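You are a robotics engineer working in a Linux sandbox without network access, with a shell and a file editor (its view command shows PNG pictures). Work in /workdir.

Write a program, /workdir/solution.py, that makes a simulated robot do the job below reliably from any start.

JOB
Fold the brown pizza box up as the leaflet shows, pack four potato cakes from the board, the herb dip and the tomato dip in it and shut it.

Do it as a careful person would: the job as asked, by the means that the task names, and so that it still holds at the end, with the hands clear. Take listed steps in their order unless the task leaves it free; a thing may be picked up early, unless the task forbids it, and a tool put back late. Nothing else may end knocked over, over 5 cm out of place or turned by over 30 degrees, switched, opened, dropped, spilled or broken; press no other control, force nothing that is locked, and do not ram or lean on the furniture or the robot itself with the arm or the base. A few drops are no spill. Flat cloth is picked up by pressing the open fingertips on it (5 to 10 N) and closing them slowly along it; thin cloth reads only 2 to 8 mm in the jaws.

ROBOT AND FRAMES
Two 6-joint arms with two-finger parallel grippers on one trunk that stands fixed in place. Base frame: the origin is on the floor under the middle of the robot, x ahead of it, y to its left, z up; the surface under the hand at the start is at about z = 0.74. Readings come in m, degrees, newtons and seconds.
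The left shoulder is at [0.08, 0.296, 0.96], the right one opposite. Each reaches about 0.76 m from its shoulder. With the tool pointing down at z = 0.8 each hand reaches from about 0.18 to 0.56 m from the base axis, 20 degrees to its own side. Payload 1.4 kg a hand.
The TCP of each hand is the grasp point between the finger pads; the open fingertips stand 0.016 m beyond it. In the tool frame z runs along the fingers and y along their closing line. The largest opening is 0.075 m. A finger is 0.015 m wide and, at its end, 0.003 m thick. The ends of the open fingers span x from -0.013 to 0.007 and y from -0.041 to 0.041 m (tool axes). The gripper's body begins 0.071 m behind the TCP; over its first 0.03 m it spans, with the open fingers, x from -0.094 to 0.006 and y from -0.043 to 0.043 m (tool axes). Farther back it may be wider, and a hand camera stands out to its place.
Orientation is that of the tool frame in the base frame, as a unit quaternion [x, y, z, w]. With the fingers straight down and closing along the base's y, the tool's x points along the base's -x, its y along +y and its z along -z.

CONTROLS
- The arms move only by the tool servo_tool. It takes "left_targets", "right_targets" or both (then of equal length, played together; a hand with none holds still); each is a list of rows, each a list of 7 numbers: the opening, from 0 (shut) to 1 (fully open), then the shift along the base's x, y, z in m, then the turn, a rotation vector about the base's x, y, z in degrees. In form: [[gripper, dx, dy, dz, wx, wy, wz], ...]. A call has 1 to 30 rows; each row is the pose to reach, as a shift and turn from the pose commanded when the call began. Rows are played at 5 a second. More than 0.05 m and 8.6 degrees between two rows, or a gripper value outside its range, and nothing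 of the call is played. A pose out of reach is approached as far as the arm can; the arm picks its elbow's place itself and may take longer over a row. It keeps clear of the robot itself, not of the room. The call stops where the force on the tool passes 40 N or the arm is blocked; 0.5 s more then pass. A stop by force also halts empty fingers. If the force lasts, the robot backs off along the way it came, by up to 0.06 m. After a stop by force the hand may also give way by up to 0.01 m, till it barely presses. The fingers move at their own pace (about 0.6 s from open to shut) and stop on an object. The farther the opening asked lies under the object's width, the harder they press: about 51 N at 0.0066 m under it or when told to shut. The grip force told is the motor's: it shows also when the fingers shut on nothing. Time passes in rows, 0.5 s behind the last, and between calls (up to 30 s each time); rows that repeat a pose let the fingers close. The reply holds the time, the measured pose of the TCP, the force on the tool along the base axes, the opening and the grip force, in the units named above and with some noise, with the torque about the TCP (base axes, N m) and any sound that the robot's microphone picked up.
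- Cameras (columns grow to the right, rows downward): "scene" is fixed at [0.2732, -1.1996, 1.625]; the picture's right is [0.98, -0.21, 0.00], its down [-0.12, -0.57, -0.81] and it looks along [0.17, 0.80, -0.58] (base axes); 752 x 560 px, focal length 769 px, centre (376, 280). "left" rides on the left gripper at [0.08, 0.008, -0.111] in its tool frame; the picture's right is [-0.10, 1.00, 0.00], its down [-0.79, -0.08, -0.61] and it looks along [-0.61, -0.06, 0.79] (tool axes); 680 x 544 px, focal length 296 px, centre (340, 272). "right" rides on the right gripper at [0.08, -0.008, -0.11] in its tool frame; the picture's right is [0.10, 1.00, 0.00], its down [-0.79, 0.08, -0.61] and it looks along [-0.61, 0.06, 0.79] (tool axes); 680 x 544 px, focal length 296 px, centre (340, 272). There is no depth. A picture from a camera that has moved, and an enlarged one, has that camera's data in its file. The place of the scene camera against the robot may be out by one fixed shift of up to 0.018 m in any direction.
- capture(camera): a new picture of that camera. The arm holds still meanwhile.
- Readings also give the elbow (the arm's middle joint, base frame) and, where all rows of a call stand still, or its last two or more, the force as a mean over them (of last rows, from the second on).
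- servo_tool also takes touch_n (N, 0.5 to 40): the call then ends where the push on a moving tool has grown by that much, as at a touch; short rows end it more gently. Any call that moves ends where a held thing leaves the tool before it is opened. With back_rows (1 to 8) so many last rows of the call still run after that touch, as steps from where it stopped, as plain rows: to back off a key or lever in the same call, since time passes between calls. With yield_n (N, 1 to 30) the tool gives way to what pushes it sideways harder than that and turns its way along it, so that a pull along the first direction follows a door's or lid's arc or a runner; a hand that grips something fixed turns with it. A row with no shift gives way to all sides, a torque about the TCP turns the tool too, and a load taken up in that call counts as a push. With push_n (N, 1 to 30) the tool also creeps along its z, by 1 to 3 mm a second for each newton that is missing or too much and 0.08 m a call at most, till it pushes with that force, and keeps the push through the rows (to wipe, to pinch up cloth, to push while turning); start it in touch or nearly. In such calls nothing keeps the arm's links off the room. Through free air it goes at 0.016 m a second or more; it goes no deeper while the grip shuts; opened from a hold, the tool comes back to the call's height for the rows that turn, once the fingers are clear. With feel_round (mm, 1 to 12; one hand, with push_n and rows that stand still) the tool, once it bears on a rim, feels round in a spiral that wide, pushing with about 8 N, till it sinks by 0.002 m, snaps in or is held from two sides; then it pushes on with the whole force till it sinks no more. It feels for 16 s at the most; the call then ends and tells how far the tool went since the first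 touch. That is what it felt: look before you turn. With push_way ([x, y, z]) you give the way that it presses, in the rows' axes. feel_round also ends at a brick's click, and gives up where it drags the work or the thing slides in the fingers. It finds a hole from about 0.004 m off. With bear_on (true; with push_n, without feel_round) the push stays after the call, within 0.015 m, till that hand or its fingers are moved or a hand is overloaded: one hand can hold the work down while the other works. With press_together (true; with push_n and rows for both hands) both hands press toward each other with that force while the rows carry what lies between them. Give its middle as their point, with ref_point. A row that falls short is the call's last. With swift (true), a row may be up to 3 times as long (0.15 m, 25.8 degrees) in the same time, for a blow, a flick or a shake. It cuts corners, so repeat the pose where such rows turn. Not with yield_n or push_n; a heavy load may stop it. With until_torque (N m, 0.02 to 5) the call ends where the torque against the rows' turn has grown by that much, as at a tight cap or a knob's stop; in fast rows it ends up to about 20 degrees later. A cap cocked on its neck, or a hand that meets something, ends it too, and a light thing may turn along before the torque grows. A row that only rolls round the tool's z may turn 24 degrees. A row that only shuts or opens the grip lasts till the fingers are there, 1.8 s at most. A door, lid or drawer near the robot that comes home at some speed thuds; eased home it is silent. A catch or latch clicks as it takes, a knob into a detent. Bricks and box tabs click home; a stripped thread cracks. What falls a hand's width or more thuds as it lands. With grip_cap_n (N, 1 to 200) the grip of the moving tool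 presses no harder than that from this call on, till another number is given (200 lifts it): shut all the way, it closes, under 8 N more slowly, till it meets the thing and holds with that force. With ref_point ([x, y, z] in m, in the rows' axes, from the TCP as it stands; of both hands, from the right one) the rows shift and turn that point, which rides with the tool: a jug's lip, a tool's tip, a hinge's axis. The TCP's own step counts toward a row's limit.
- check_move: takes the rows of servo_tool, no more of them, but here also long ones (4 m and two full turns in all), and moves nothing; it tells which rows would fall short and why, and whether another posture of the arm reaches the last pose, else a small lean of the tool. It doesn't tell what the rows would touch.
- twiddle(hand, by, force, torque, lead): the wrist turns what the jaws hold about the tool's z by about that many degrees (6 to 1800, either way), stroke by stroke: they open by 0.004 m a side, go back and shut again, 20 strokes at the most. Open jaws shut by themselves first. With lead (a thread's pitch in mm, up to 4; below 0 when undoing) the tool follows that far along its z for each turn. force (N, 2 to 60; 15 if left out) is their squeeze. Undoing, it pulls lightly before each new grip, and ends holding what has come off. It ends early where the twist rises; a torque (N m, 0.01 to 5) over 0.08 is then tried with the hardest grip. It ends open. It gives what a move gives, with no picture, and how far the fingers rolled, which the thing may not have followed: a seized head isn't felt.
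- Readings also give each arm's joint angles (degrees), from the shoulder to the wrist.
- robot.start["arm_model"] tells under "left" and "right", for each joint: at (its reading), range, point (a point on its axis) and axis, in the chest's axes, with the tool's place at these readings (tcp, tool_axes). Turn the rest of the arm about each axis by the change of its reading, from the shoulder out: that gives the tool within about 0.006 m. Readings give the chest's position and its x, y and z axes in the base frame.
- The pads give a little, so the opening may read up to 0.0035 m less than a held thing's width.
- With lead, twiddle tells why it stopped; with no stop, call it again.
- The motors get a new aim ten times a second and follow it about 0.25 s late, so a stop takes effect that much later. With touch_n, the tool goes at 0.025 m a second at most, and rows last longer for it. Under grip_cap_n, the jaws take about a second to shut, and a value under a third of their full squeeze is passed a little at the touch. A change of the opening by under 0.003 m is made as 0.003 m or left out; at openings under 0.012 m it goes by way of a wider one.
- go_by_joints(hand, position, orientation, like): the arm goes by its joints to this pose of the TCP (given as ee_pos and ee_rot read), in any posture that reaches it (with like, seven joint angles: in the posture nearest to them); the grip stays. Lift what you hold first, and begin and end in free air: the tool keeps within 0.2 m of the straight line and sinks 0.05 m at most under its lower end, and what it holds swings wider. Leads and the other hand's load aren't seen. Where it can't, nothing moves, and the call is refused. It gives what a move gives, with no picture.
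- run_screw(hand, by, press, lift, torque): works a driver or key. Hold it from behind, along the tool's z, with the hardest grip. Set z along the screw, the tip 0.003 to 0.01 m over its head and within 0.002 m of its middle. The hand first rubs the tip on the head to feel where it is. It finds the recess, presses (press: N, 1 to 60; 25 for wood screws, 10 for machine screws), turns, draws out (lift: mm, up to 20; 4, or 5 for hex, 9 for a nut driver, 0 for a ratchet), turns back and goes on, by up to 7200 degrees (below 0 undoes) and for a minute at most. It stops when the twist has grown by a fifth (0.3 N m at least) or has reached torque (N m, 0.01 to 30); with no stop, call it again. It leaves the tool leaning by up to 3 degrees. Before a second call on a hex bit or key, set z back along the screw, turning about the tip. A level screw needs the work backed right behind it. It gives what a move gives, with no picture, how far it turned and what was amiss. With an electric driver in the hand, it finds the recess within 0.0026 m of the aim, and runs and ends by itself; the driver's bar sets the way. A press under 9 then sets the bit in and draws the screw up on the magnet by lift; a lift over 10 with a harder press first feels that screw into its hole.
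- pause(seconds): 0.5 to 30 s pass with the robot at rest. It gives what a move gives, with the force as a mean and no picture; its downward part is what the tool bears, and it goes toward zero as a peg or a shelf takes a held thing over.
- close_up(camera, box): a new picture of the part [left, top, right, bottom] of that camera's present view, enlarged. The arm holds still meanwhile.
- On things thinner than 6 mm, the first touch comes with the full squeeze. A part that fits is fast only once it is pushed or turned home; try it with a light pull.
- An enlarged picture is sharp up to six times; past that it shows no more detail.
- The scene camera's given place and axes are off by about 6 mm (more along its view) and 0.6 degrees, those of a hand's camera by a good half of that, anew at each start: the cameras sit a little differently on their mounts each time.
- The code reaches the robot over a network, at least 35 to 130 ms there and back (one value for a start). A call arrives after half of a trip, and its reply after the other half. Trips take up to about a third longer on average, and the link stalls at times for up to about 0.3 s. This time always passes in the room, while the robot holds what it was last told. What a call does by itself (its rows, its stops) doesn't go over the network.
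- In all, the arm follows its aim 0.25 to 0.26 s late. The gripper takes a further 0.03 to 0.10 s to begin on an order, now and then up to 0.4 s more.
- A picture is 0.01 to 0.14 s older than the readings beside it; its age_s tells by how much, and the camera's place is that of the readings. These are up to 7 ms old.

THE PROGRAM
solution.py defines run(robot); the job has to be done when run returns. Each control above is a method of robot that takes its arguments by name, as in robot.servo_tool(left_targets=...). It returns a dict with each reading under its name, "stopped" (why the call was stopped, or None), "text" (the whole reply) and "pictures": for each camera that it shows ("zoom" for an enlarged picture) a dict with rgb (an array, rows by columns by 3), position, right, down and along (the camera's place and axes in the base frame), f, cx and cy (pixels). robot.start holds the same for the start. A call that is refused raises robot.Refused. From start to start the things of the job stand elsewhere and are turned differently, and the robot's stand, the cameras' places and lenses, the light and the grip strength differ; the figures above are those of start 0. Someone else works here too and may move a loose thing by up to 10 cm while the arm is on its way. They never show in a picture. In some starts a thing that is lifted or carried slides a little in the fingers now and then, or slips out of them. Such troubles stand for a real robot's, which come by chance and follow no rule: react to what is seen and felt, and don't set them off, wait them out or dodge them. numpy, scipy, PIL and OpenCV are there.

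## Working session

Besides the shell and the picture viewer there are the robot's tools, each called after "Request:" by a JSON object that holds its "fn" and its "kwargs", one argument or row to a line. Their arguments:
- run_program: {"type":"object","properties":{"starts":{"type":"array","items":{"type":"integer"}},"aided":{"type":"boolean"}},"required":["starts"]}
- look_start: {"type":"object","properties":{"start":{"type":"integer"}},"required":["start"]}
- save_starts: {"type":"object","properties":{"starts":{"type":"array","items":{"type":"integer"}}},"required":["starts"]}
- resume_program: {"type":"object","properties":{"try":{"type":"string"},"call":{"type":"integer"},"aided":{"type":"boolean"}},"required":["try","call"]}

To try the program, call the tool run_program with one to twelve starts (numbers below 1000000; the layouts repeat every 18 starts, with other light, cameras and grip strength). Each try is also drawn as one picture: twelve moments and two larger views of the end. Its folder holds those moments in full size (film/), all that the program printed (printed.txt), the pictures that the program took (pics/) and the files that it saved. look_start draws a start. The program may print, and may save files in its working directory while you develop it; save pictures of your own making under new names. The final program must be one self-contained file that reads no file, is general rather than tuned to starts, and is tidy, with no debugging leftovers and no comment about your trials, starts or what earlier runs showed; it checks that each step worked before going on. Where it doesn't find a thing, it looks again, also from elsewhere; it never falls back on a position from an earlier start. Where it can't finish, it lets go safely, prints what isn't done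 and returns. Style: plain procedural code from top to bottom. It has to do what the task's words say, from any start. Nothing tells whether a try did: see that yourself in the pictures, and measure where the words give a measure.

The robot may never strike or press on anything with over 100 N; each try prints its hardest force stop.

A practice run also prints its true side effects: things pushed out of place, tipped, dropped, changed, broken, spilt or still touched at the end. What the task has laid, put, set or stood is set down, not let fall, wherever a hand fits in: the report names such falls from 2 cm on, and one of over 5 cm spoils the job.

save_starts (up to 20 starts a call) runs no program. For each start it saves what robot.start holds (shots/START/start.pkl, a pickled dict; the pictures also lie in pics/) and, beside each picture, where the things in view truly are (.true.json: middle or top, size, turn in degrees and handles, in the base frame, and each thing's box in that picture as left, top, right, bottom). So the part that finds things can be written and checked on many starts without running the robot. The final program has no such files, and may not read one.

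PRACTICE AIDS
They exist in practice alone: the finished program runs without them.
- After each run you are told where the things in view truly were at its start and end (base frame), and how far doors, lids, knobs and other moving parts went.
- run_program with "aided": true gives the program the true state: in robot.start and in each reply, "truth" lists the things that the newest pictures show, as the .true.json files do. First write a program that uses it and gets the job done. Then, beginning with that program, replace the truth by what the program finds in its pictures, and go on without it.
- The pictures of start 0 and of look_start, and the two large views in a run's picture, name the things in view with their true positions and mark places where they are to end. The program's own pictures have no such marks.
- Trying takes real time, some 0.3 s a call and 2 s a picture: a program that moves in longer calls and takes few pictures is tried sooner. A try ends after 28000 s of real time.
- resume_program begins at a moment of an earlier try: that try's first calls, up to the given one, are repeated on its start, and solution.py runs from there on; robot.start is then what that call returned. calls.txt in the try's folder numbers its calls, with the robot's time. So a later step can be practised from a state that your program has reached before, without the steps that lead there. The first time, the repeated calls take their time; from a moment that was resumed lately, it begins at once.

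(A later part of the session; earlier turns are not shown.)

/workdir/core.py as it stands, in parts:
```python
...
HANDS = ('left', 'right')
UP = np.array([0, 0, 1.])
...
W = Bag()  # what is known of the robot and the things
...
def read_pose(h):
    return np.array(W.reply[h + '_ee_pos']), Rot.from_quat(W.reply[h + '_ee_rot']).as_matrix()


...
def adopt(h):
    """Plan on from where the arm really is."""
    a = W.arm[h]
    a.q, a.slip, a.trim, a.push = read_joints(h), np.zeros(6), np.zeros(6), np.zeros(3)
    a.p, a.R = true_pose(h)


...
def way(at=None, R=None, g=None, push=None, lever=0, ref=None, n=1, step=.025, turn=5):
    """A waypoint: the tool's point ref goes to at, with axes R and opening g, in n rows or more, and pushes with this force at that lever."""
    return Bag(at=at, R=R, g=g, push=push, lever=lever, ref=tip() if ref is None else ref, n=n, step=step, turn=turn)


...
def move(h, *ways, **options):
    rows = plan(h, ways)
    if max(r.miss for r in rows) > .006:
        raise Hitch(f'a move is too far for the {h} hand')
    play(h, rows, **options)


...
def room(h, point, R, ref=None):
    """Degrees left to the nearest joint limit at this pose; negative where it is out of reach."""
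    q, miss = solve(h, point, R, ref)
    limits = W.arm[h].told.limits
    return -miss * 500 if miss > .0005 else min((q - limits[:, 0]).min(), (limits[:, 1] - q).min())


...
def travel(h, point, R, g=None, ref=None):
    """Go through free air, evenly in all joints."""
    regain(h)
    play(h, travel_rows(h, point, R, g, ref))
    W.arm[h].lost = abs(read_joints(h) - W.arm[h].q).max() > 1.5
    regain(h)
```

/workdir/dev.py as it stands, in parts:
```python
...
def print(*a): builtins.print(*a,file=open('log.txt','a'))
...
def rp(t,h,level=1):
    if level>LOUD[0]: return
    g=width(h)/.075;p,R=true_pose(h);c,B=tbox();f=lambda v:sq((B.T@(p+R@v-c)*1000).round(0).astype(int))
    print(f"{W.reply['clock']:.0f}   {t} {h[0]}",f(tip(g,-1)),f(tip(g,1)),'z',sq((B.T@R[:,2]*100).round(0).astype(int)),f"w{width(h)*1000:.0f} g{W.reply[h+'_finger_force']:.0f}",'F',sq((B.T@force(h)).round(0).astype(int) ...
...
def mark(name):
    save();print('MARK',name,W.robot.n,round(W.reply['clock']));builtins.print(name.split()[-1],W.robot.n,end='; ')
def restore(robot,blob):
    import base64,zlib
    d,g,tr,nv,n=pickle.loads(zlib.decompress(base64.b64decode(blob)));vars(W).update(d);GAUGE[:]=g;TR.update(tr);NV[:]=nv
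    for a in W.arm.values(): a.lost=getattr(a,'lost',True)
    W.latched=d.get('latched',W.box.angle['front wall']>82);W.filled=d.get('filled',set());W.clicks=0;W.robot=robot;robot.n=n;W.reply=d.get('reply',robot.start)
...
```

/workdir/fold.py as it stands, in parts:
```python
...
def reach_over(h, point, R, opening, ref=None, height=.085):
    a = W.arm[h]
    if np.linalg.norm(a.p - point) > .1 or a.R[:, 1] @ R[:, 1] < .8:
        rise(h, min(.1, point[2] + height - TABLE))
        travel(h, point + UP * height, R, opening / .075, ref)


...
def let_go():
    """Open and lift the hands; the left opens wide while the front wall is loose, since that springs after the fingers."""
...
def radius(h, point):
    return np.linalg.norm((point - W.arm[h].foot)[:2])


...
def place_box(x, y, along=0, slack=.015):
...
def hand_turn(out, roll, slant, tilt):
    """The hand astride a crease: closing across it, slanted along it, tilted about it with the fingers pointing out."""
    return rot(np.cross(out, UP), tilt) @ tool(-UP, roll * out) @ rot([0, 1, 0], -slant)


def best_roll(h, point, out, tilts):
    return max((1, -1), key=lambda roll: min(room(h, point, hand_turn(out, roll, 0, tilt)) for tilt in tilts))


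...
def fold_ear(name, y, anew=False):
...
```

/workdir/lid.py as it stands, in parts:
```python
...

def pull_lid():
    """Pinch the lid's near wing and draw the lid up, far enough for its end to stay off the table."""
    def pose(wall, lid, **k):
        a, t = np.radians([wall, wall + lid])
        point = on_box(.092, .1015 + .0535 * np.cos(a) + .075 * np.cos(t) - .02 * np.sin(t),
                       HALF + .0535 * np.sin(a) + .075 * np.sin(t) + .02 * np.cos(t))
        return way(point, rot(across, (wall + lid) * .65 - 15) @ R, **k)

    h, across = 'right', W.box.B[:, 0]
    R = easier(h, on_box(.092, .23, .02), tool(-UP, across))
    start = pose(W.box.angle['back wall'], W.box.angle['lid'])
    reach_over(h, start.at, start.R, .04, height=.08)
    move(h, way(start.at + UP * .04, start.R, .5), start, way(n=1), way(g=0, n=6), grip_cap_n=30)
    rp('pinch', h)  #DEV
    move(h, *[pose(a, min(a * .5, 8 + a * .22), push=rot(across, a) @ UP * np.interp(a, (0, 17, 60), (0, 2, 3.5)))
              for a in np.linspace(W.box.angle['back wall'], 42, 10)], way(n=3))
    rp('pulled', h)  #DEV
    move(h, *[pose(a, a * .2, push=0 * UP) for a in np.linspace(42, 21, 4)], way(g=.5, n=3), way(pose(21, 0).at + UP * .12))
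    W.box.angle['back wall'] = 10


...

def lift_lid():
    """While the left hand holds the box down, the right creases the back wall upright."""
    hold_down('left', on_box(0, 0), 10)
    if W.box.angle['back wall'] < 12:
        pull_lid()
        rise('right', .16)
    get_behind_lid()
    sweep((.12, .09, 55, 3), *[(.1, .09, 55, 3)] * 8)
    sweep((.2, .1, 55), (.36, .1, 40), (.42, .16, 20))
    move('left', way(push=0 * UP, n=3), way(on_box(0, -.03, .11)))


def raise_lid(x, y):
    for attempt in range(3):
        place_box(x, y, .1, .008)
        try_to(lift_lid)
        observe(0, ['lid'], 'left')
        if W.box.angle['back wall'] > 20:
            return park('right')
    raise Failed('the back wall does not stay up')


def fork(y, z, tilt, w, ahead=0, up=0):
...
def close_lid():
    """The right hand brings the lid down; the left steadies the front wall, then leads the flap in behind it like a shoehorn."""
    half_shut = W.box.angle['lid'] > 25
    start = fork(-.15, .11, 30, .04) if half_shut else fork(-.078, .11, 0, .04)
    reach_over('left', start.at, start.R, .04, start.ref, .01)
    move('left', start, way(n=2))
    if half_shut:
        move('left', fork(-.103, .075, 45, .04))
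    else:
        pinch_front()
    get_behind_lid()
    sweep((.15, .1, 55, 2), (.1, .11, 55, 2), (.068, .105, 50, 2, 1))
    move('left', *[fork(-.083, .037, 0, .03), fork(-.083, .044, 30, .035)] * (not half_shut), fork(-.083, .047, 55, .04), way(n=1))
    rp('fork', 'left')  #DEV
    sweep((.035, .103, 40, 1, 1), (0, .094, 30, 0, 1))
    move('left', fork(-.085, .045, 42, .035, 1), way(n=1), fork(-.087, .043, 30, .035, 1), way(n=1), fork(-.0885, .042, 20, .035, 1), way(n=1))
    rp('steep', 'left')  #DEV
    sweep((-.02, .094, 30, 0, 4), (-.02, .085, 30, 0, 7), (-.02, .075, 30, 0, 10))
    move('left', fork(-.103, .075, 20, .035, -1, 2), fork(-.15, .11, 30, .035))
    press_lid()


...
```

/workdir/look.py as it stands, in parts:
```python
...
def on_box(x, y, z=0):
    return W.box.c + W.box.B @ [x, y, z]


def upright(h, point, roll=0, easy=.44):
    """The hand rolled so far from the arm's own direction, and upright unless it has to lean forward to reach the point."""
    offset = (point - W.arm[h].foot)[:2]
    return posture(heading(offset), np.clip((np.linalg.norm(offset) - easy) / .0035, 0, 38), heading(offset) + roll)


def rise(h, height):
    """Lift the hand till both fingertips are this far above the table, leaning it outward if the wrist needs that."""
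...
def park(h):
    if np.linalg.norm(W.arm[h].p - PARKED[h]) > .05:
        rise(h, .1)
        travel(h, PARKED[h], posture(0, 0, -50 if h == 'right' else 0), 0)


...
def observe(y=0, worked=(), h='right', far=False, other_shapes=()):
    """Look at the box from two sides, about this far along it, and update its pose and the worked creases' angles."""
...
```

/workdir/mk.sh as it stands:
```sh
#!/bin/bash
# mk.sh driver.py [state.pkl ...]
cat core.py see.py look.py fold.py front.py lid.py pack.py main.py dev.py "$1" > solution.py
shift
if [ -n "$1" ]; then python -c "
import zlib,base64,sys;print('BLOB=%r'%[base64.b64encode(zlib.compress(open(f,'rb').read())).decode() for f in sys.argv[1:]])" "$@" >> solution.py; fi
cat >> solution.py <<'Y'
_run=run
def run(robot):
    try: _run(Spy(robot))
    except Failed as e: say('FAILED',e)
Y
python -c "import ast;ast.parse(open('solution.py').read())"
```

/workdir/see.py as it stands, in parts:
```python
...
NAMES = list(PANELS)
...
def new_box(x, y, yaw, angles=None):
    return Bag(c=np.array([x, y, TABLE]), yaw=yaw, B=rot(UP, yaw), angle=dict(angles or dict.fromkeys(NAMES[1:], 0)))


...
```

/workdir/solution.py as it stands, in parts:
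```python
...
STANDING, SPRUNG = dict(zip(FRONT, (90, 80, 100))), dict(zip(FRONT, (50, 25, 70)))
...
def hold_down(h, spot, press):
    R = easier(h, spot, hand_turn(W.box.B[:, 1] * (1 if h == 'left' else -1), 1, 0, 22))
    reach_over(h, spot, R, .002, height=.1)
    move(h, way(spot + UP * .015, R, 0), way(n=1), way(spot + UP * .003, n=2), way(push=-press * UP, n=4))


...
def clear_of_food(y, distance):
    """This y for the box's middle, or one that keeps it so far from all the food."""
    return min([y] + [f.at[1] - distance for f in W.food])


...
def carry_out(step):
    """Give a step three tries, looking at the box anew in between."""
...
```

```bash
cd /workdir && python - <<'P'
s=open('lid.py').read()
s=s.replace('''def lift_lid():
    """While the left hand holds the box down, the right creases the back wall upright."""
    hold_down('left', on_box(0, 0), 10)
    if W.box.angle['back wall'] < 12:
        pull_lid()
        rise('right', .16)
''','''def pass_over_lid(y):
    """Take the right hand to this place along the box, high enough to clear a lid that stands up."""
    point = on_box(.05, y, .25)
    rise('right', .25)
    travel('right', point, upright('right', point, easy=.28), 0)


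def lift_lid():
    """While the left hand holds the box down, the right creases the back wall upright."""
    if W.box.angle['back wall'] >= 12:
        pass_over_lid(.4)
    hold_down('left', on_box(0, 0), 10)
    if W.box.angle['back wall'] < 12:
        pull_lid()
        rise('right', .16)
''')
s=s.replace('''def raise_lid(x, y):
    for attempt in range(3):
        place_box(x, y, .1, .008)
''','''def raise_lid(x, y):
    """Stand the back wall up. A back ear that has been pushed out even a little jams it, so both are turned in anew before another try."""
    for attempt in range(3):
        if attempt:
            park('left')
            pass_over_lid(.05)
            for name in ('far back ear', 'near back ear'):
                fold_ear(name, clear_of_food(-.2, .22), anew=True)
        place_box(x, y, .1, .008)
''')
s=s.replace("half_shut = W.box.angle['lid'] > 25","half_shut = W.box.angle['lid'] > 25 and W.box.angle['back wall'] + W.box.angle['lid'] > 85")
open('lid.py','w').write(s)
P
cat > e31.py <<'E'
def run(robot):
    restore(robot,BLOB[0]);W.reply=robot.start;W.latched=True;LOUD[0]=1
    for h in HANDS:
        adopt(h);a=W.arm[h];a.sent=read_pose(h);a.lost=True;a.g=0
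    W.box=new_box(*W.packing_place,181,{**W.box.angle,**dict.fromkeys(NAMES[1:7],88),**STANDING,'near wing':89,'far wing':89,'flap':45})
    observe(.1)
    raise_lid(*W.packing_place);mark('lid up');LOUD[0]=0
    carry_out(pack);mark('packed');LOUD[0]=1
    carry_out(shut_lid);mark('shut')
    let_go()
    for h in HANDS: park(h)
E
./mk.sh e31.py runs/163_start152/st79.pkl && cat > t32.py <<'E'
exec(open('solution.py').read())
class R: pass
restore(R(),BLOB[0])
print(W.packing_place,W.edge,W.box.angle.keys())
for cx,cy in((.39,-.085),(.33,-.085),(.33,-.15),(.39,-.13),(.405,-.2)):
    W.box=new_box(cx,cy,181)
    for y in(.05,.4):
        p=on_box(.05,y,.25)
        print(cx,cy,y,p.round(3),round(radius('right',p),3),[ (e,round(room('right',p,upright('right',p,easy=e)),1)) for e in(.44,.28,.2)])
E
python t32.py; cat log.txt | tail -20; rm -f log.txt; sed -n 1,5p /dev/null; grep -n "def upright" -A4 look.py see.py core.py fold.py | head
```

```text
look.py:25:def upright(h, point, roll=0, easy=.44):
look.py-26-    """The hand rolled so far from the arm's own direction, and upright unless it has to lean forward to reach the point."""
look.py-27-    offset = (point - W.arm[h].foot)[:2]
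look.py-28-    return posture(heading(offset), np.clip((np.linalg.norm(offset) - easy) / .0035, 0, 38), heading(offset) + roll)
look.py-29-Traceback (most recent call last):
  File "/workdir/t32.py", line 3, in <module>
    restore(R(),BLOB[0])
    ~~~~~~~^^^^^^^^^^^^^
  File "<string>", line 1754, in restore
AttributeError: 'R' object has no attribute 'start'
cat: log.txt: No such file or directory
```

```bash
cd /workdir && sed -i 's/class R: pass/class R: start={}/' t32.py && python t32.py; cat log.txt | tail -20; rm -f log.txt
```

```text
(np.float64(0.39), -0.085) 0.33200000000000024 dict_keys(['near side', 'far side', 'near front ear', 'far front ear', 'near back ear', 'far back ear', 'front wall', 'wall top', 'inner wall', 'back wall', 'lid', 'near wing', 'far wing', 'flap'])
0.39 -0.085 0.05 [ 0.341 -0.136  0.99 ] 0.325 [(0.44, np.float64(0.4)), (0.28, np.float64(16.8)), (0.2, np.float64(45.3))]
0.39 -0.085 0.4 [ 0.347 -0.486  0.99 ] 0.342 [(0.44, np.float64(-4.2)), (0.28, np.float64(22.3)), (0.2, np.float64(48.8))]
0.33 -0.085 0.05 [ 0.281 -0.136  0.99 ] 0.275 [(0.44, np.float64(4.1)), (0.28, np.float64(4.1)), (0.2, np.float64(26.6))]
0.33 -0.085 0.4 [ 0.287 -0.486  0.99 ] 0.293 [(0.44, np.float64(3.2)), (0.28, np.float64(7.4)), (0.2, np.float64(32.9))]
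0.33 -0.15 0.05 [ 0.281 -0.201  0.99 ] 0.242 [(0.44, np.float64(5.2)), (0.28, np.float64(5.2)), (0.2, np.float64(16.2))]
0.33 -0.15 0.4 [ 0.287 -0.551  0.99 ] 0.338 [(0.44, np.float64(-2.5)), (0.28, np.float64(21.1)), (0.2, np.float64(48.6))]
0.39 -0.13 0.05 [ 0.341 -0.181  0.99 ] 0.305 [(0.44, np.float64(2.2)), (0.28, np.float64(10.7)), (0.2, np.float64(37.3))]
0.39 -0.13 0.4 [ 0.347 -0.531  0.99 ] 0.368 [(0.44, np.float64(-17.0)), (0.28, np.float64(31.7)), (0.2, np.float64(49.7))]
0.405 -0.2 0.05 [ 0.356 -0.251  0.99 ] 0.3 [(0.44, np.float64(2.6)), (0.28, np.float64(9.2)), (0.2, np.float64(35.4))]
0.405 -0.2 0.4 [ 0.362 -0.601  0.99 ] 0.426 [(0.44, np.float64(-72.2)), (0.28, np.float64(49.4)), (0.2, np.float64(49.4))]
```

Request:
{"fn": "resume_program", "kwargs": {
  "try": "162_start152",
  "call": 1122,
  "aided": true
}}

```text
start 152: the program ran to its end; ended at 2012 s after 286 calls; force stops 1, the hardest at 40 N; side effects: none; picture: runs/164_start152/film.png
truly, at the start (base frame, m): brown pizza box middle [0.493, -0.147, 0.741], turned -161.0 degrees; potato cake middle [0.434, 0.154, 0.758], turned 156.0 degrees; brown pizza box inside top [0.493, -0.149, 0.743], turned -161.0 degrees; potato cake middle [0.524, 0.234, 0.758], turned -134.0 degrees; potato cake middle [0.522, 0.148, 0.758], turned -64.0 degrees; potato cake middle [0.438, 0.24, 0.758], turned 86.0 degrees; herb dip middle [0.615, 0.229, 0.761], turned -94.0 degrees; tomato dip middle [0.61, 0.143, 0.761], turned -94.0 degrees; brown pizza box right front ear middle [0.336, -0.066, 0.741], turned to -0.0 degrees (shut 90.0, open 0.0); brown pizza box right side middle [0.377, -0.187, 0.741], turned to 0.0 degrees (shut 90.0, open 0.0); brown pizza box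 front wall middle [0.452, -0.027, 0.741], turned to -0.0 degrees (shut 90.0, open 0.0); brown pizza box wall top middle [0.442, 0.001, 0.741], turned to -0.0 degrees (shut 90.0, open 0.0); brown pizza box inner wall middle [0.433, 0.027, 0.741], turned to 0.0 degrees (shut 90.0, open 0.0); board middle [0.525, 0.191, 0.744], turned -94.0 degrees; brown pizza box right back ear middle [0.418, -0.307, 0.741], turned to 0.0 degrees (shut 90.0, open 0.0); brown pizza box left front ear middle [0.567, 0.013, 0.741], turned to -0.0 degrees (shut 90.0, open 0.0)
truly, at the end (base frame, m): brown pizza box middle [0.385, -0.088, 0.741], turned -178.0 degrees; potato cake middle [0.434, 0.154, 0.758], turned 156.0 degrees; brown pizza box inside top [0.385, -0.09, 0.743], turned -178.0 degrees; brown pizza box wall top middle [0.381, 0.01, 0.793], turned to 83.0 degrees (shut 90.0, open 0.0); brown pizza box inner wall middle [0.381, 0.006, 0.768], turned to 96.1 degrees (shut 90.0, open 0.0); brown pizza box front wall middle [0.381, 0.013, 0.767], turned to 89.5 degrees (shut 90.0, open 0.0); brown pizza box lid flap middle [0.396, -0.368, 0.918], turned to 50.2 degrees (shut 90.0, open 0.0); brown pizza box right side middle [0.288, -0.092, 0.767], turned to 88.7 degrees (shut 90.0, open 0.0); brown pizza box left side middle [0.482, -0.084, 0.767], turned to 88.8 degrees (shut 90.0, open 0.0); brown pizza box right back ear middle [0.32, -0.186, 0.768], turned to 96.8 degrees (shut 90.0, open 0.0); brown pizza box left back ear middle [0.457, -0.181, 0.768], turned to 95.1 degrees (shut 90.0, open 0.0); brown pizza box back wall middle [0.39, -0.214, 0.749], turned to 16.1 degrees (shut 90.0, open 0.0); brown pizza box lid middle [0.393, -0.305, 0.826], turned to 31.0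 degrees (shut 90.0, open 0.0); brown pizza box right lid wing middle [0.301, -0.296, 0.843], turned to 91.2 degrees (shut 90.0, open 0.0); brown pizza box left lid wing middle [0.484, -0.289, 0.843], turned to 92.5 degrees (shut 90.0, open 0.0); board middle [0.525, 0.191, 0.744], turned -94.0 degrees
truly, parts that move: brown pizza box right front ear turns from 90 (shut) to 0 (open) degrees: -0 at the start, -1.3 to 163.4 on the way, 89.9 at the end; brown pizza box right side turns from 90 (shut) to 0 (open) degrees: 0 at the start, 0 to 123.1 on the way, 88.7 at the end; brown pizza box front wall turns from 90 (shut) to 0 (open) degrees: -0 at the start, -1 to 90.8 on the way, 89.5 at the end; brown pizza box wall top turns from 90 (shut) to 0 (open) degrees: -0 at the start, -0 to 92.2 on the way, 83 at the end; brown pizza box inner wall turns from 90 (shut) to 0 (open) degrees: 0 at the start, -1.2 to 110.3 on the way, 96.1 at the end; brown pizza box right back ear turns from 90 (shut) to 0 (open) degrees: 0 at the start, -1.3 to 165.9 on the way, 96.8 at the end; brown pizza box left front ear turns from 90 (shut) to 0 (open) degrees: -0 at the start, -28.5 to 159.2 on the way, 89.9 at the end; brown pizza box back wall turns from 90 (shut) to 0 (open) degrees: -0 at the start, -3.1 to 47.2 on the way, 16.1 at the end
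FAILED the back wall does not stay up
```

```bash
cd /workdir && cut -c1-230 runs/164_start152/log.txt; ls runs/164_start152/*.jpg
```

```text
1575 see86 @387,-85,181 d1,1,0.1 399/472 | lbe=76 llw=92 ls=89 rbe=88 rlw=92 rs=90
1594   pinch r 94,228,20 92,228,20 z 0,-27,-96 w2 g31 F 1,-1,4 b 1,1 fw=89 iw=88 ls=89 rfe=90 rlw=90 rs=90 wt=91
1598   pulled r 92,177,107 90,177,107 z 0,46,-89 w2 g31 F 4,6,-7 b 3,0 TILT4 fw=90 iw=95 ls=88 l=28 rbe=88 rlw=90 rs=90 wt=84
1614   sweep r -2,276,88 -2,276,88 z -25,-82,-52 w0 g27 F -3,5,-2 b 1,-3 fw=90 iw=95 ls=89 l=22 lf=51 rlw=90 rs=90 wt=84
1617   sweep r 2,171,90 2,171,90 z -24,-83,-51 w0 g27 F -4,6,-2 b 1,-3 bw=19 fw=90 iw=95 ls=89 l=57 rlw=90 rs=90 wt=84
1621   sweep r -15,109,96 -15,109,96 z -28,-81,-52 w0 g26 F -5,6,0 b 1,-3 bw=36 fw=90 iw=95 llw=98 ls=89 l=84 rs=90 wt=84
1628   sweep r -3,422,160 -3,422,160 z -40,-35,-85 w0 g27 F 0,-1,-4 b 1,-3 fw=90 iw=95 lfe=90 ls=89 rbe=89 rfe=90 rs=90 wt=84
1636 see123 @386,-81,181 d0,1,0.4 298/349 l=38 bw=11 | fw=90 iw=95 lfe=90 ls=89 lf=51 rfe=90 rs=90 wt=84
1664 see143 @384,-201,181 d1,-1,-0.2 311/365 | fw=90 iw=95 lfe=90 ls=89 rbe=89 rfe=90 rs=90 wt=84
1674   bent r -84,57,34 -86,56,34 z -1,2,-100 w2 g30 F -5,0,1 b -4,2 bw=10 iw=95 lbe=162 lfe=90 llw=93 ls=90 rbe=89 wt=84
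1684 see157 @437,-173,156 d-1,0,1.3 231/346 | bw=8 lbe=74 llw=93 l=34 lf=51 rbe=89 rlw=93 rs=90
1694 see163 @440,-172,155 d2,1,0.4 364/430 fbe=73 | bw=8 lbe=74 llw=93 l=34 lf=51 rbe=89 rlw=93 rs=90
1715 see177 @424,-201,180 d1,-1,0.3 346/408 | fw=90 iw=95 lfe=90 ls=90 rbe=89 rfe=90 rs=90 wt=84
1726   bent r 83,62,34 85,61,34 z 0,1,-100 w2 g30 F -4,-1,-1 b 2,-3 bw=8 iw=95 lbe=74 rbe=165 rfe=90 rlw=93 rs=90 wt=84
1736 see191 @445,-201,186 d76,-30,-22.2 22/404 | bw=8 lbe=74 llw=92 l=33 lf=51 rbe=75 rlw=93 rs=90
1742 see197 @369,-169,208 d0,1,0.4 284/307 nbe=73 | bw=8 lbe=74 llw=92 l=33 lf=51 rbe=75 rlw=93 rs=90
1765 see211 @386,-84,182 d1,1,0.4 380/464 | bw=8 lbe=74 llw=92 l=32 lf=51 rbe=75 rlw=93 rs=90
1784   pinch r 91,189,80 89,189,80 z 0,30,-95 w2 g30 F 1,0,1 b 1,1 fw=90 iw=95 ls=90 l=32 rbe=75 rlw=90 rs=90 wt=84
1788   pulled r 92,169,106 90,169,106 z 0,42,-91 w2 g31 F 5,6,-8 b 2,1 TILT3 fw=90 iw=95 ls=88 l=32 rbe=76 rlw=89 rs=89 wt=84
1805   sweep r -2,267,90 -2,267,90 z -23,-83,-51 w0 g28 F -4,5,-2 b 2,1 fw=90 iw=95 ls=89 l=34 lf=51 rfe=90 rs=89 wt=84
1808   sweep r 1,165,92 1,165,92 z -23,-83,-51 w0 g28 F -3,4,-2 b 2,1 fw=90 iw=95 llw=92 ls=89 l=66 rlw=90 rs=89 wt=84
1811   sweep r -5,103,96 -5,103,96 z -26,-82,-51 w0 g28 F -3,9,0 b 1,1 bw=40 fw=90 iw=95 llw=98 ls=89 l=82 rs=89 wt=84
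1819   sweep r -6,419,160 -6,419,160 z -40,-35,-85 w0 g28 F -1,0,-3 b 1,1 fw=90 iw=95 lfe=90 ls=89 rbe=94 rfe=90 rs=89 wt=84
1827 see247 @384,-84,182 d-1,2,-0.1 305/367 l=36 bw=15 | fw=90 iw=95 lfe=90 ls=89 lf=50 rfe=90 rs=89 wt=84
1854 see267 @384,-200,181 d1,0,-0.1 293/348 | fw=90 iw=95 lbe=92 ls=89 rbe=94 rfe=90 rs=90 wt=84
1866   bent r -85,56,35 -87,55,35 z 0,2,-100 w2 g30 F -1,-1,2 b -2,2 bw=11 iw=95 lbe=163 lfe=90 llw=93 ls=90 rbe=94 wt=84
1876 see281 @433,-172,158 d0,0,-0.1 326/379 fbe=73 wt=45 ffe=100 bw=8 | bw=11 lbe=77 llw=93 l=32 lf=50 rbe=94 rlw=93 rs=90
1900 see297 @426,-200,181 d2,-1,0.5 315/382 | fw=90 iw=95 lfe=90 ls=90 rbe=94 rfe=90 rs=90 wt=84
1911   bent r 84,57,33 86,57,33 z 0,1,-100 w2 g31 F -4,0,-1 b 1,2 bw=10 iw=95 lbe=77 rbe=166 rfe=90 rlw=93 rs=90 wt=84
1921 see311 @429,-192,189 d55,-18,-16.6 17/424 | bw=10 lbe=77 llw=92 ls=90 l=31 rbe=78 rlw=93 rs=89
1927 see317 @374,-172,206 d0,2,-0.1 295/336 nbe=74 | bw=10 lbe=77 llw=92 l=31 lf=50 rbe=78 rlw=93 rs=89
1950 see331 @384,-87,183 d1,0,1.0 407/526 | bw=10 lbe=77 llw=92 ls=90 l=31 lf=50 rbe=78 rlw=93
1969   pinch r 91,196,74 89,196,74 z 0,25,-97 w2 g30 F -2,-1,2 b 1,0 fw=90 iw=95 ls=90 l=31 rbe=78 rlw=89 rs=90 wt=84
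1973   pulled r 92,171,106 89,171,106 z 0,42,-91 w2 g31 F 4,5,-6 b 2,0 TILT3 fw=90 iw=96 ls=88 l=31 rbe=80 rlw=89 rs=88 wt=83
1990   sweep r -5,269,90 -5,269,90 z -22,-84,-50 w0 g38 F -4,5,-1 b 2,0 fw=90 iw=96 ls=89 l=30 lf=50 rlw=90 rs=89 wt=83
1992   sweep r -1,165,93 -1,165,93 z -22,-83,-50 w0 g38 F -4,5,-2 b 2,0 bw=22 fw=90 iw=96 ls=89 l=58 rlw=90 rs=89 wt=83
1996   sweep r -4,103,100 -4,103,100 z -24,-83,-50 w0 g39 F -2,9,2 b 1,0 bw=47 fw=90 iw=96 ls=89 l=73 rlw=91 rs=89 wt=83
2004   sweep r -8,418,160 -8,418,160 z -40,-35,-85 w0 g39 F -1,0,-3 b 1,0 fw=90 iw=96 lfe=90 ls=89 rbe=97 rfe=90 rs=89 wt=83
2012 see365 @384,-86,182 d0,1,0.4 290/342 l=31 bw=17 | fw=90 iw=96 lfe=90 ls=89 lf=50 rfe=90 rs=89 wt=83
FAILED the back wall does not stay up
runs/164_start152/see123.jpg
runs/164_start152/see143.jpg
runs/164_start152/see157.jpg
runs/164_start152/see163.jpg
runs/164_start152/see177.jpg
runs/164_start152/see191.jpg
runs/164_start152/see197.jpg
runs/164_start152/see211.jpg
runs/164_start152/see247.jpg
runs/164_start152/see267.jpg
runs/164_start152/see281.jpg
runs/164_start152/see297.jpg
runs/164_start152/see311.jpg
runs/164_start152/see317.jpg
runs/164_start152/see331.jpg
runs/164_start152/see365.jpg
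runs/164_start152/see86.jpg
```

```bash
cd /workdir && cp old/c19a/fold.py old/c19a/lid.py . && grep -n "def easier" -A6 core.py && python - <<'P'
s=open('lid.py').read()
s=s.replace('''def pull_lid():''','''def square_back_ears():
    """Nudge both back ears in with the shut fingertips; one that stands out even a little would jam the back wall."""
    h, back = 'right', W.box.B[:, 1]
    for x in (-.055, .055):
        behind = on_box(x, .135, .035)
        R = hand_turn(back, best_roll(h, on_box(0, .12, .035), back, [0]), 0, 0)
        reach_over(h, behind, R, 0, height=.05)
        move(h, way(behind + UP * .04, R, 0), way(behind), way(on_box(x, .095, .035), step=.01), way(n=3))
        rp('nudged', h)  #DEV
        move(h, way(behind), way(behind + UP * .04))
        rp('off', h)  #DEV


def pull_lid():''')
s=s.replace('''    hold_down('left', on_box(0, 0), 10)
    if W.box.angle['back wall'] < 12:
        pull_lid()
''','''    flat = W.box.angle['back wall'] < 12
    if flat and W.box.angle['lid'] < 12:
        square_back_ears()
        park('right')
    hold_down('left', on_box(0, 0), 10)
    if flat:
        pull_lid()
''')
s=s.replace("        park('right')\n    hold_down('left', on_box(0, 0), 10)","        move('right', way(on_box(.092, .23, .11)))\n    hold_down('left', on_box(0, 0), 10)")
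open('lid.py','w').write(s)
P
diff old/c19a/lid.py lid.py; sed -i 's/^    carry_out(pack).*/    return/' e31.py; ./mk.sh e31.py runs/163_start152/st79.pkl && cat > t32.py <<'E'
exec(open('solution.py').read())
class R: start={}
restore(R(),BLOB[0])
for cx,cy in((.39,-.085),(.33,-.085),(.33,-.15),(.39,-.13),(.39,-.2),(.33,-.2)):
    W.box=new_box(cx,cy,181);back=W.box.B[:,1]
    roll=best_roll('right', on_box(0, .12, .035), back, [0]);R_=hand_turn(back,roll,0,0)
    print(cx,cy,roll,[round(room('right',on_box(x,y,z),R_)) for x in(-.055,.055) for y,z in((.135,.085),(.095,.035))],round(room('right',on_box(.092,.23,.11),R_)))
E
python t32.py; cat log.txt; rm -f log.txt; grep -h "pulled" runs/1[2-5][0-9]_start*/log.txt | tail -5 | cut -c1-170
```

```text
284:def easier(h, point, R):
285-    """R or R rolled by half a turn, whichever leaves the wrist more room."""
286-    options = [R, R @ np.diag([-1., -1, 1])]
287-    cost = [miss * 1e4 + abs(q[5]) for q, miss in (solve(h, point, o) for o in options)]
288-    return options[int(np.argmin(cost))]
289-
290-
4a5,17
> def square_back_ears():
>     """Nudge both back ears in with the shut fingertips; one that stands out even a little would jam the back wall."""
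>     h, back = 'right', W.box.B[:, 1]
>     for x in (-.055, .055):
>         behind = on_box(x, .135, .035)
>         R = hand_turn(back, best_roll(h, on_box(0, .12, .035), back, [0]), 0, 0)
>         reach_over(h, behind, R, 0, height=.05)
>         move(h, way(behind + UP * .04, R, 0), way(behind), way(on_box(x, .095, .035), step=.01), way(n=3))
>         rp('nudged', h)  #DEV
>         move(h, way(behind), way(behind + UP * .04))
>         rp('off', h)  #DEV
> 
> 
51a65,68
>     flat = W.box.angle['back wall'] < 12
>     if flat and W.box.angle['lid'] < 12:
>         square_back_ears()
>         move('right', way(on_box(.092, .23, .11)))
53c70
<     if W.box.angle['back wall'] < 12:
---
>     if flat:
0.39 -0.085 -1 [26, 34, 40, 49] 37
0.33 -0.085 -1 [35, 43, 44, 47] 38
0.33 -0.15 -1 [36, 45, 44, 42] 38
0.39 -0.13 -1 [27, 35, 41, 51] 37
0.39 -0.2 -1 [28, 37, 41, 51] 36
0.33 -0.2 -1 [36, 46, 44, 41] 38
```

Request:
{"fn": "resume_program", "kwargs": {
  "try": "162_start152",
  "call": 1122,
  "aided": true
}}

```text
start 152: the program ran to its end; ended at 1654 s after 60 calls; force stops 0; side effects: none; picture: runs/165_start152/film.png
truly, at the start (base frame, m): brown pizza box middle [0.493, -0.147, 0.741], turned -161.0 degrees; potato cake middle [0.434, 0.154, 0.758], turned 156.0 degrees; brown pizza box inside top [0.493, -0.149, 0.743], turned -161.0 degrees; potato cake middle [0.524, 0.234, 0.758], turned -134.0 degrees; potato cake middle [0.522, 0.148, 0.758], turned -64.0 degrees; potato cake middle [0.438, 0.24, 0.758], turned 86.0 degrees; herb dip middle [0.615, 0.229, 0.761], turned -94.0 degrees; tomato dip middle [0.61, 0.143, 0.761], turned -94.0 degrees; brown pizza box right front ear middle [0.336, -0.066, 0.741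], turned to -0.0 degrees (shut 90.0, open 0.0); brown pizza box right side middle [0.377, -0.187, 0.741], turned to 0.0 degrees (shut 90.0, open 0.0); brown pizza box front wall middle [0.452, -0.027, 0.741], turned to -0.0 degrees (shut 90.0, open 0.0); brown pizza box wall top middle [0.442, 0.001, 0.741], turned to -0.0 degrees (shut 90.0, open 0.0); brown pizza box inner wall middle [0.433, 0.027, 0.741], turned to 0.0 degrees (shut 90.0, open 0.0); board middle [0.525, 0.191, 0.744], turned -94.0 degrees; brown pizza box right back ear middle [0.418, -0.307, 0.741], turned to 0.0 degrees (shut 90.0, open 0.0); brown pizza box left front ear middle [0.567, 0.013, 0.741], turned to -0.0 degrees (shut 90.0, open 0.0)
truly, at the end (base frame, m): brown pizza box middle [0.387, -0.084, 0.741], turned -180.0 degrees; brown pizza box inside top [0.387, -0.086, 0.743], turned -180.0 degrees; herb dip middle [0.615, 0.229, 0.761], turned -94.0 degrees; tomato dip middle [0.61, 0.143, 0.761], turned -94.0 degrees; brown pizza box wall top middle [0.387, 0.014, 0.792], turned to 90.7 degrees (shut 90.0, open 0.0); brown pizza box inner wall middle [0.387, 0.011, 0.767], turned to 88.5 degrees (shut 90.0, open 0.0); brown pizza box front wall middle [0.387, 0.018, 0.767], turned to 89.4 degrees (shut 90.0, open 0.0); brown pizza box right side middle [0.291, -0.084, 0.767], turned to 90.1 degrees (shut 90.0, open 0.0); brown pizza box left side middle [0.484, -0.084, 0.767], turned to 89.2 degrees (shut 90.0, open 0.0); brown pizza box right back ear middle [0.32, -0.183, 0.767], turned to 88.8 degrees (shut 90.0, open 0.0); brown pizza box left back ear middle [0.456, -0.184, 0.767], turned to 86.8 degrees (shut 90.0, open 0.0); brown pizza box back wall middle [0.388,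 -0.208, 0.755], turned to 31.2 degrees (shut 90.0, open 0.0); brown pizza box lid flap middle [0.388, -0.399, 0.886], turned to 51.3 degrees (shut 90.0, open 0.0); brown pizza box right lid wing middle [0.296, -0.306, 0.836], turned to 90.6 degrees (shut 90.0, open 0.0); brown pizza box lid middle [0.388, -0.313, 0.817], turned to -0.8 degrees (shut 90.0, open 0.0); brown pizza box left lid wing middle [0.479, -0.305, 0.836], turned to 92.5 degrees (shut 90.0, open 0.0)
truly, parts that move: brown pizza box right front ear turns from 90 (shut) to 0 (open) degrees: -0 at the start, -0 to -0 on the way, -0 at the end; brown pizza box right side turns from 90 (shut) to 0 (open) degrees: 0 at the start, 0 to 90.2 on the way, 90.1 at the end; brown pizza box front wall turns from 90 (shut) to 0 (open) degrees: -0 at the start, -0 to 89.4 on the way, 89.4 at the end; brown pizza box wall top turns from 90 (shut) to 0 (open) degrees: -0 at the start, -0 to 90.8 on the way, 90.7 at the end; brown pizza box inner wall turns from 90 (shut) to 0 (open) degrees: 0 at the start, 0 to 88.5 on the way, 88.5 at the end; brown pizza box right back ear turns from 90 (shut) to 0 (open) degrees: 0 at the start, 0 to 96.8 on the way, 88.8 at the end; brown pizza box left front ear turns from 90 (shut) to 0 (open) degrees: -0 at the start, -0 to 89.6 on the way, 89.6 at the end; brown pizza box left back ear turns from 90 (shut) to 0 (open) degrees: 75.9 at the start, 75.9 to 98.2 on the way, 86.8 at the end
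up 139;
```

```bash
cd /workdir && cut -c1-230 runs/165_start152/log.txt
```

```text
1575 see86 @388,-85,181 d1,1,0.1 400/473 | lbe=76 llw=92 ls=89 rbe=88 rlw=92 rs=90
1582   nudged r -57,99,36 -57,99,36 z 0,1,-100 w0 g22 F 7,2,1 b 1,-2 lbe=98 lfe=90 llw=92 ls=89 rbe=88 rs=90
1583   off r -62,139,73 -62,139,73 z -2,1,-100 w0 g22 F 0,0,-2 b 1,-2 lbe=87 llw=92 ls=89 rbe=88 rlw=92 rs=90
1589   nudged r 55,100,36 55,100,36 z 1,1,-100 w0 g23 F 4,2,2 b 1,-2 iw=88 lbe=87 ls=89 rbe=97 rlw=92 rs=90
1590   off r 46,138,75 46,138,75 z -3,0,-100 w0 g22 F 0,-1,-2 b 1,-2 lbe=87 llw=92 ls=89 rbe=89 rlw=92 rs=90
1609   pinch r 93,231,21 91,231,21 z 0,-27,-96 w2 g31 F 1,-3,3 b 1,-2 fw=89 iw=88 lfe=90 ls=89 rlw=90 rs=90 wt=91
1612   pulled r 92,172,111 90,172,111 z 0,43,-90 w2 g31 F 4,4,-4 b 1,-2 fw=89 iw=88 lfe=90 ls=89 l=-3 rlw=89 rs=90 wt=91
1629   sweep r -4,273,90 -4,273,90 z -23,-83,-51 w0 g26 F -3,4,-3 b 2,-2 fw=89 iw=88 ls=89 l=4 lf=52 rlw=91 rs=90 wt=91
1631   sweep r -4,166,101 -4,166,101 z -24,-85,-47 w0 g27 F -2,5,-1 b 2,-2 fw=89 iw=88 llw=92 ls=89 l=11 rlw=91 rs=90 wt=91
1635   sweep r -1,97,94 -1,97,94 z -22,-84,-50 w0 g26 F -2,3,-2 b 2,-2 bw=90 fw=89 iw=88 ls=89 l=7 rbe=90 rs=90 wt=91
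1643   sweep r -10,422,160 -10,422,160 z -39,-35,-85 w0 g26 F 0,0,-3 b 2,-2 fw=89 iw=88 lfe=90 ls=89 lf=51 rbe=89 rs=90 wt=91
1651 see137 @386,-82,180 d1,1,0.4 285/339 l=1 bw=30 | fw=89 iw=88 lbe=87 lfe=90 ls=89 lf=51 rbe=89 rs=90 wt=91
MARK lid up 139 1654
```

```bash
cd /workdir && python - <<'P'
s=open('lid.py').read()
a=s.index('def square_back_ears');b=s.index('def pull_lid')
s=s[:a]+'''def square_back_ears():
    """Nudge both back ears in with the shut fingertips, as one that stands out would jam the back wall; then make room for the left hand."""
    h, back = 'right', W.box.B[:, 1]
    R = hand_turn(back, best_roll(h, on_box(0, .12, .035), back, [0]), 0, 0)
    for x in (-.055, .055):
        behind = on_box(x, .135, .035)
        reach_over(h, behind, R, 0, height=.05)
        move(h, way(behind + UP * .04, R, 0), way(behind), way(on_box(x, .094, .035), step=.01), way(n=3), way(behind), way(behind + UP * .04))
    move(h, way(on_box(.092, .23, .11)))


'''+s[b:]
s=s.replace('''    flat = W.box.angle['back wall'] < 12
    if flat and W.box.angle['lid'] < 12:
        square_back_ears()
        move('right', way(on_box(.092, .23, .11)))
    hold_down('left', on_box(0, 0), 10)
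    if flat:
''','''    if max(W.box.angle['back wall'], W.box.angle['lid']) < 12:
        square_back_ears()
    hold_down('left', on_box(0, 0), 10)
    if W.box.angle['back wall'] < 12:
''')
open('lid.py','w').write(s)
P
./final.sh && diff old/final_v3.py solution.py; cp solution.py old/final_v4.py; grep -n "open(\|truth\|pickle\|DEV" solution.py
```

```text
unused top: []
1641 lines, longest 150
DUPLICATES []
1235a1236,1246
> def square_back_ears():
>     """Nudge both back ears in with the shut fingertips, as one that stands out would jam the back wall; then make room for the left hand."""
>     h, back = 'right', W.box.B[:, 1]
>     R = hand_turn(back, best_roll(h, on_box(0, .12, .035), back, [0]), 0, 0)
>     for x in (-.055, .055):
>         behind = on_box(x, .135, .035)
>         reach_over(h, behind, R, 0, height=.05)
>         move(h, way(behind + UP * .04, R, 0), way(behind), way(on_box(x, .094, .035), step=.01), way(n=3), way(behind), way(behind + UP * .04))
>     move(h, way(on_box(.092, .23, .11)))
> 
> 
1279a1291,1292
>     if max(W.box.angle['back wall'], W.box.angle['lid']) < 12:
>         square_back_ears()
```

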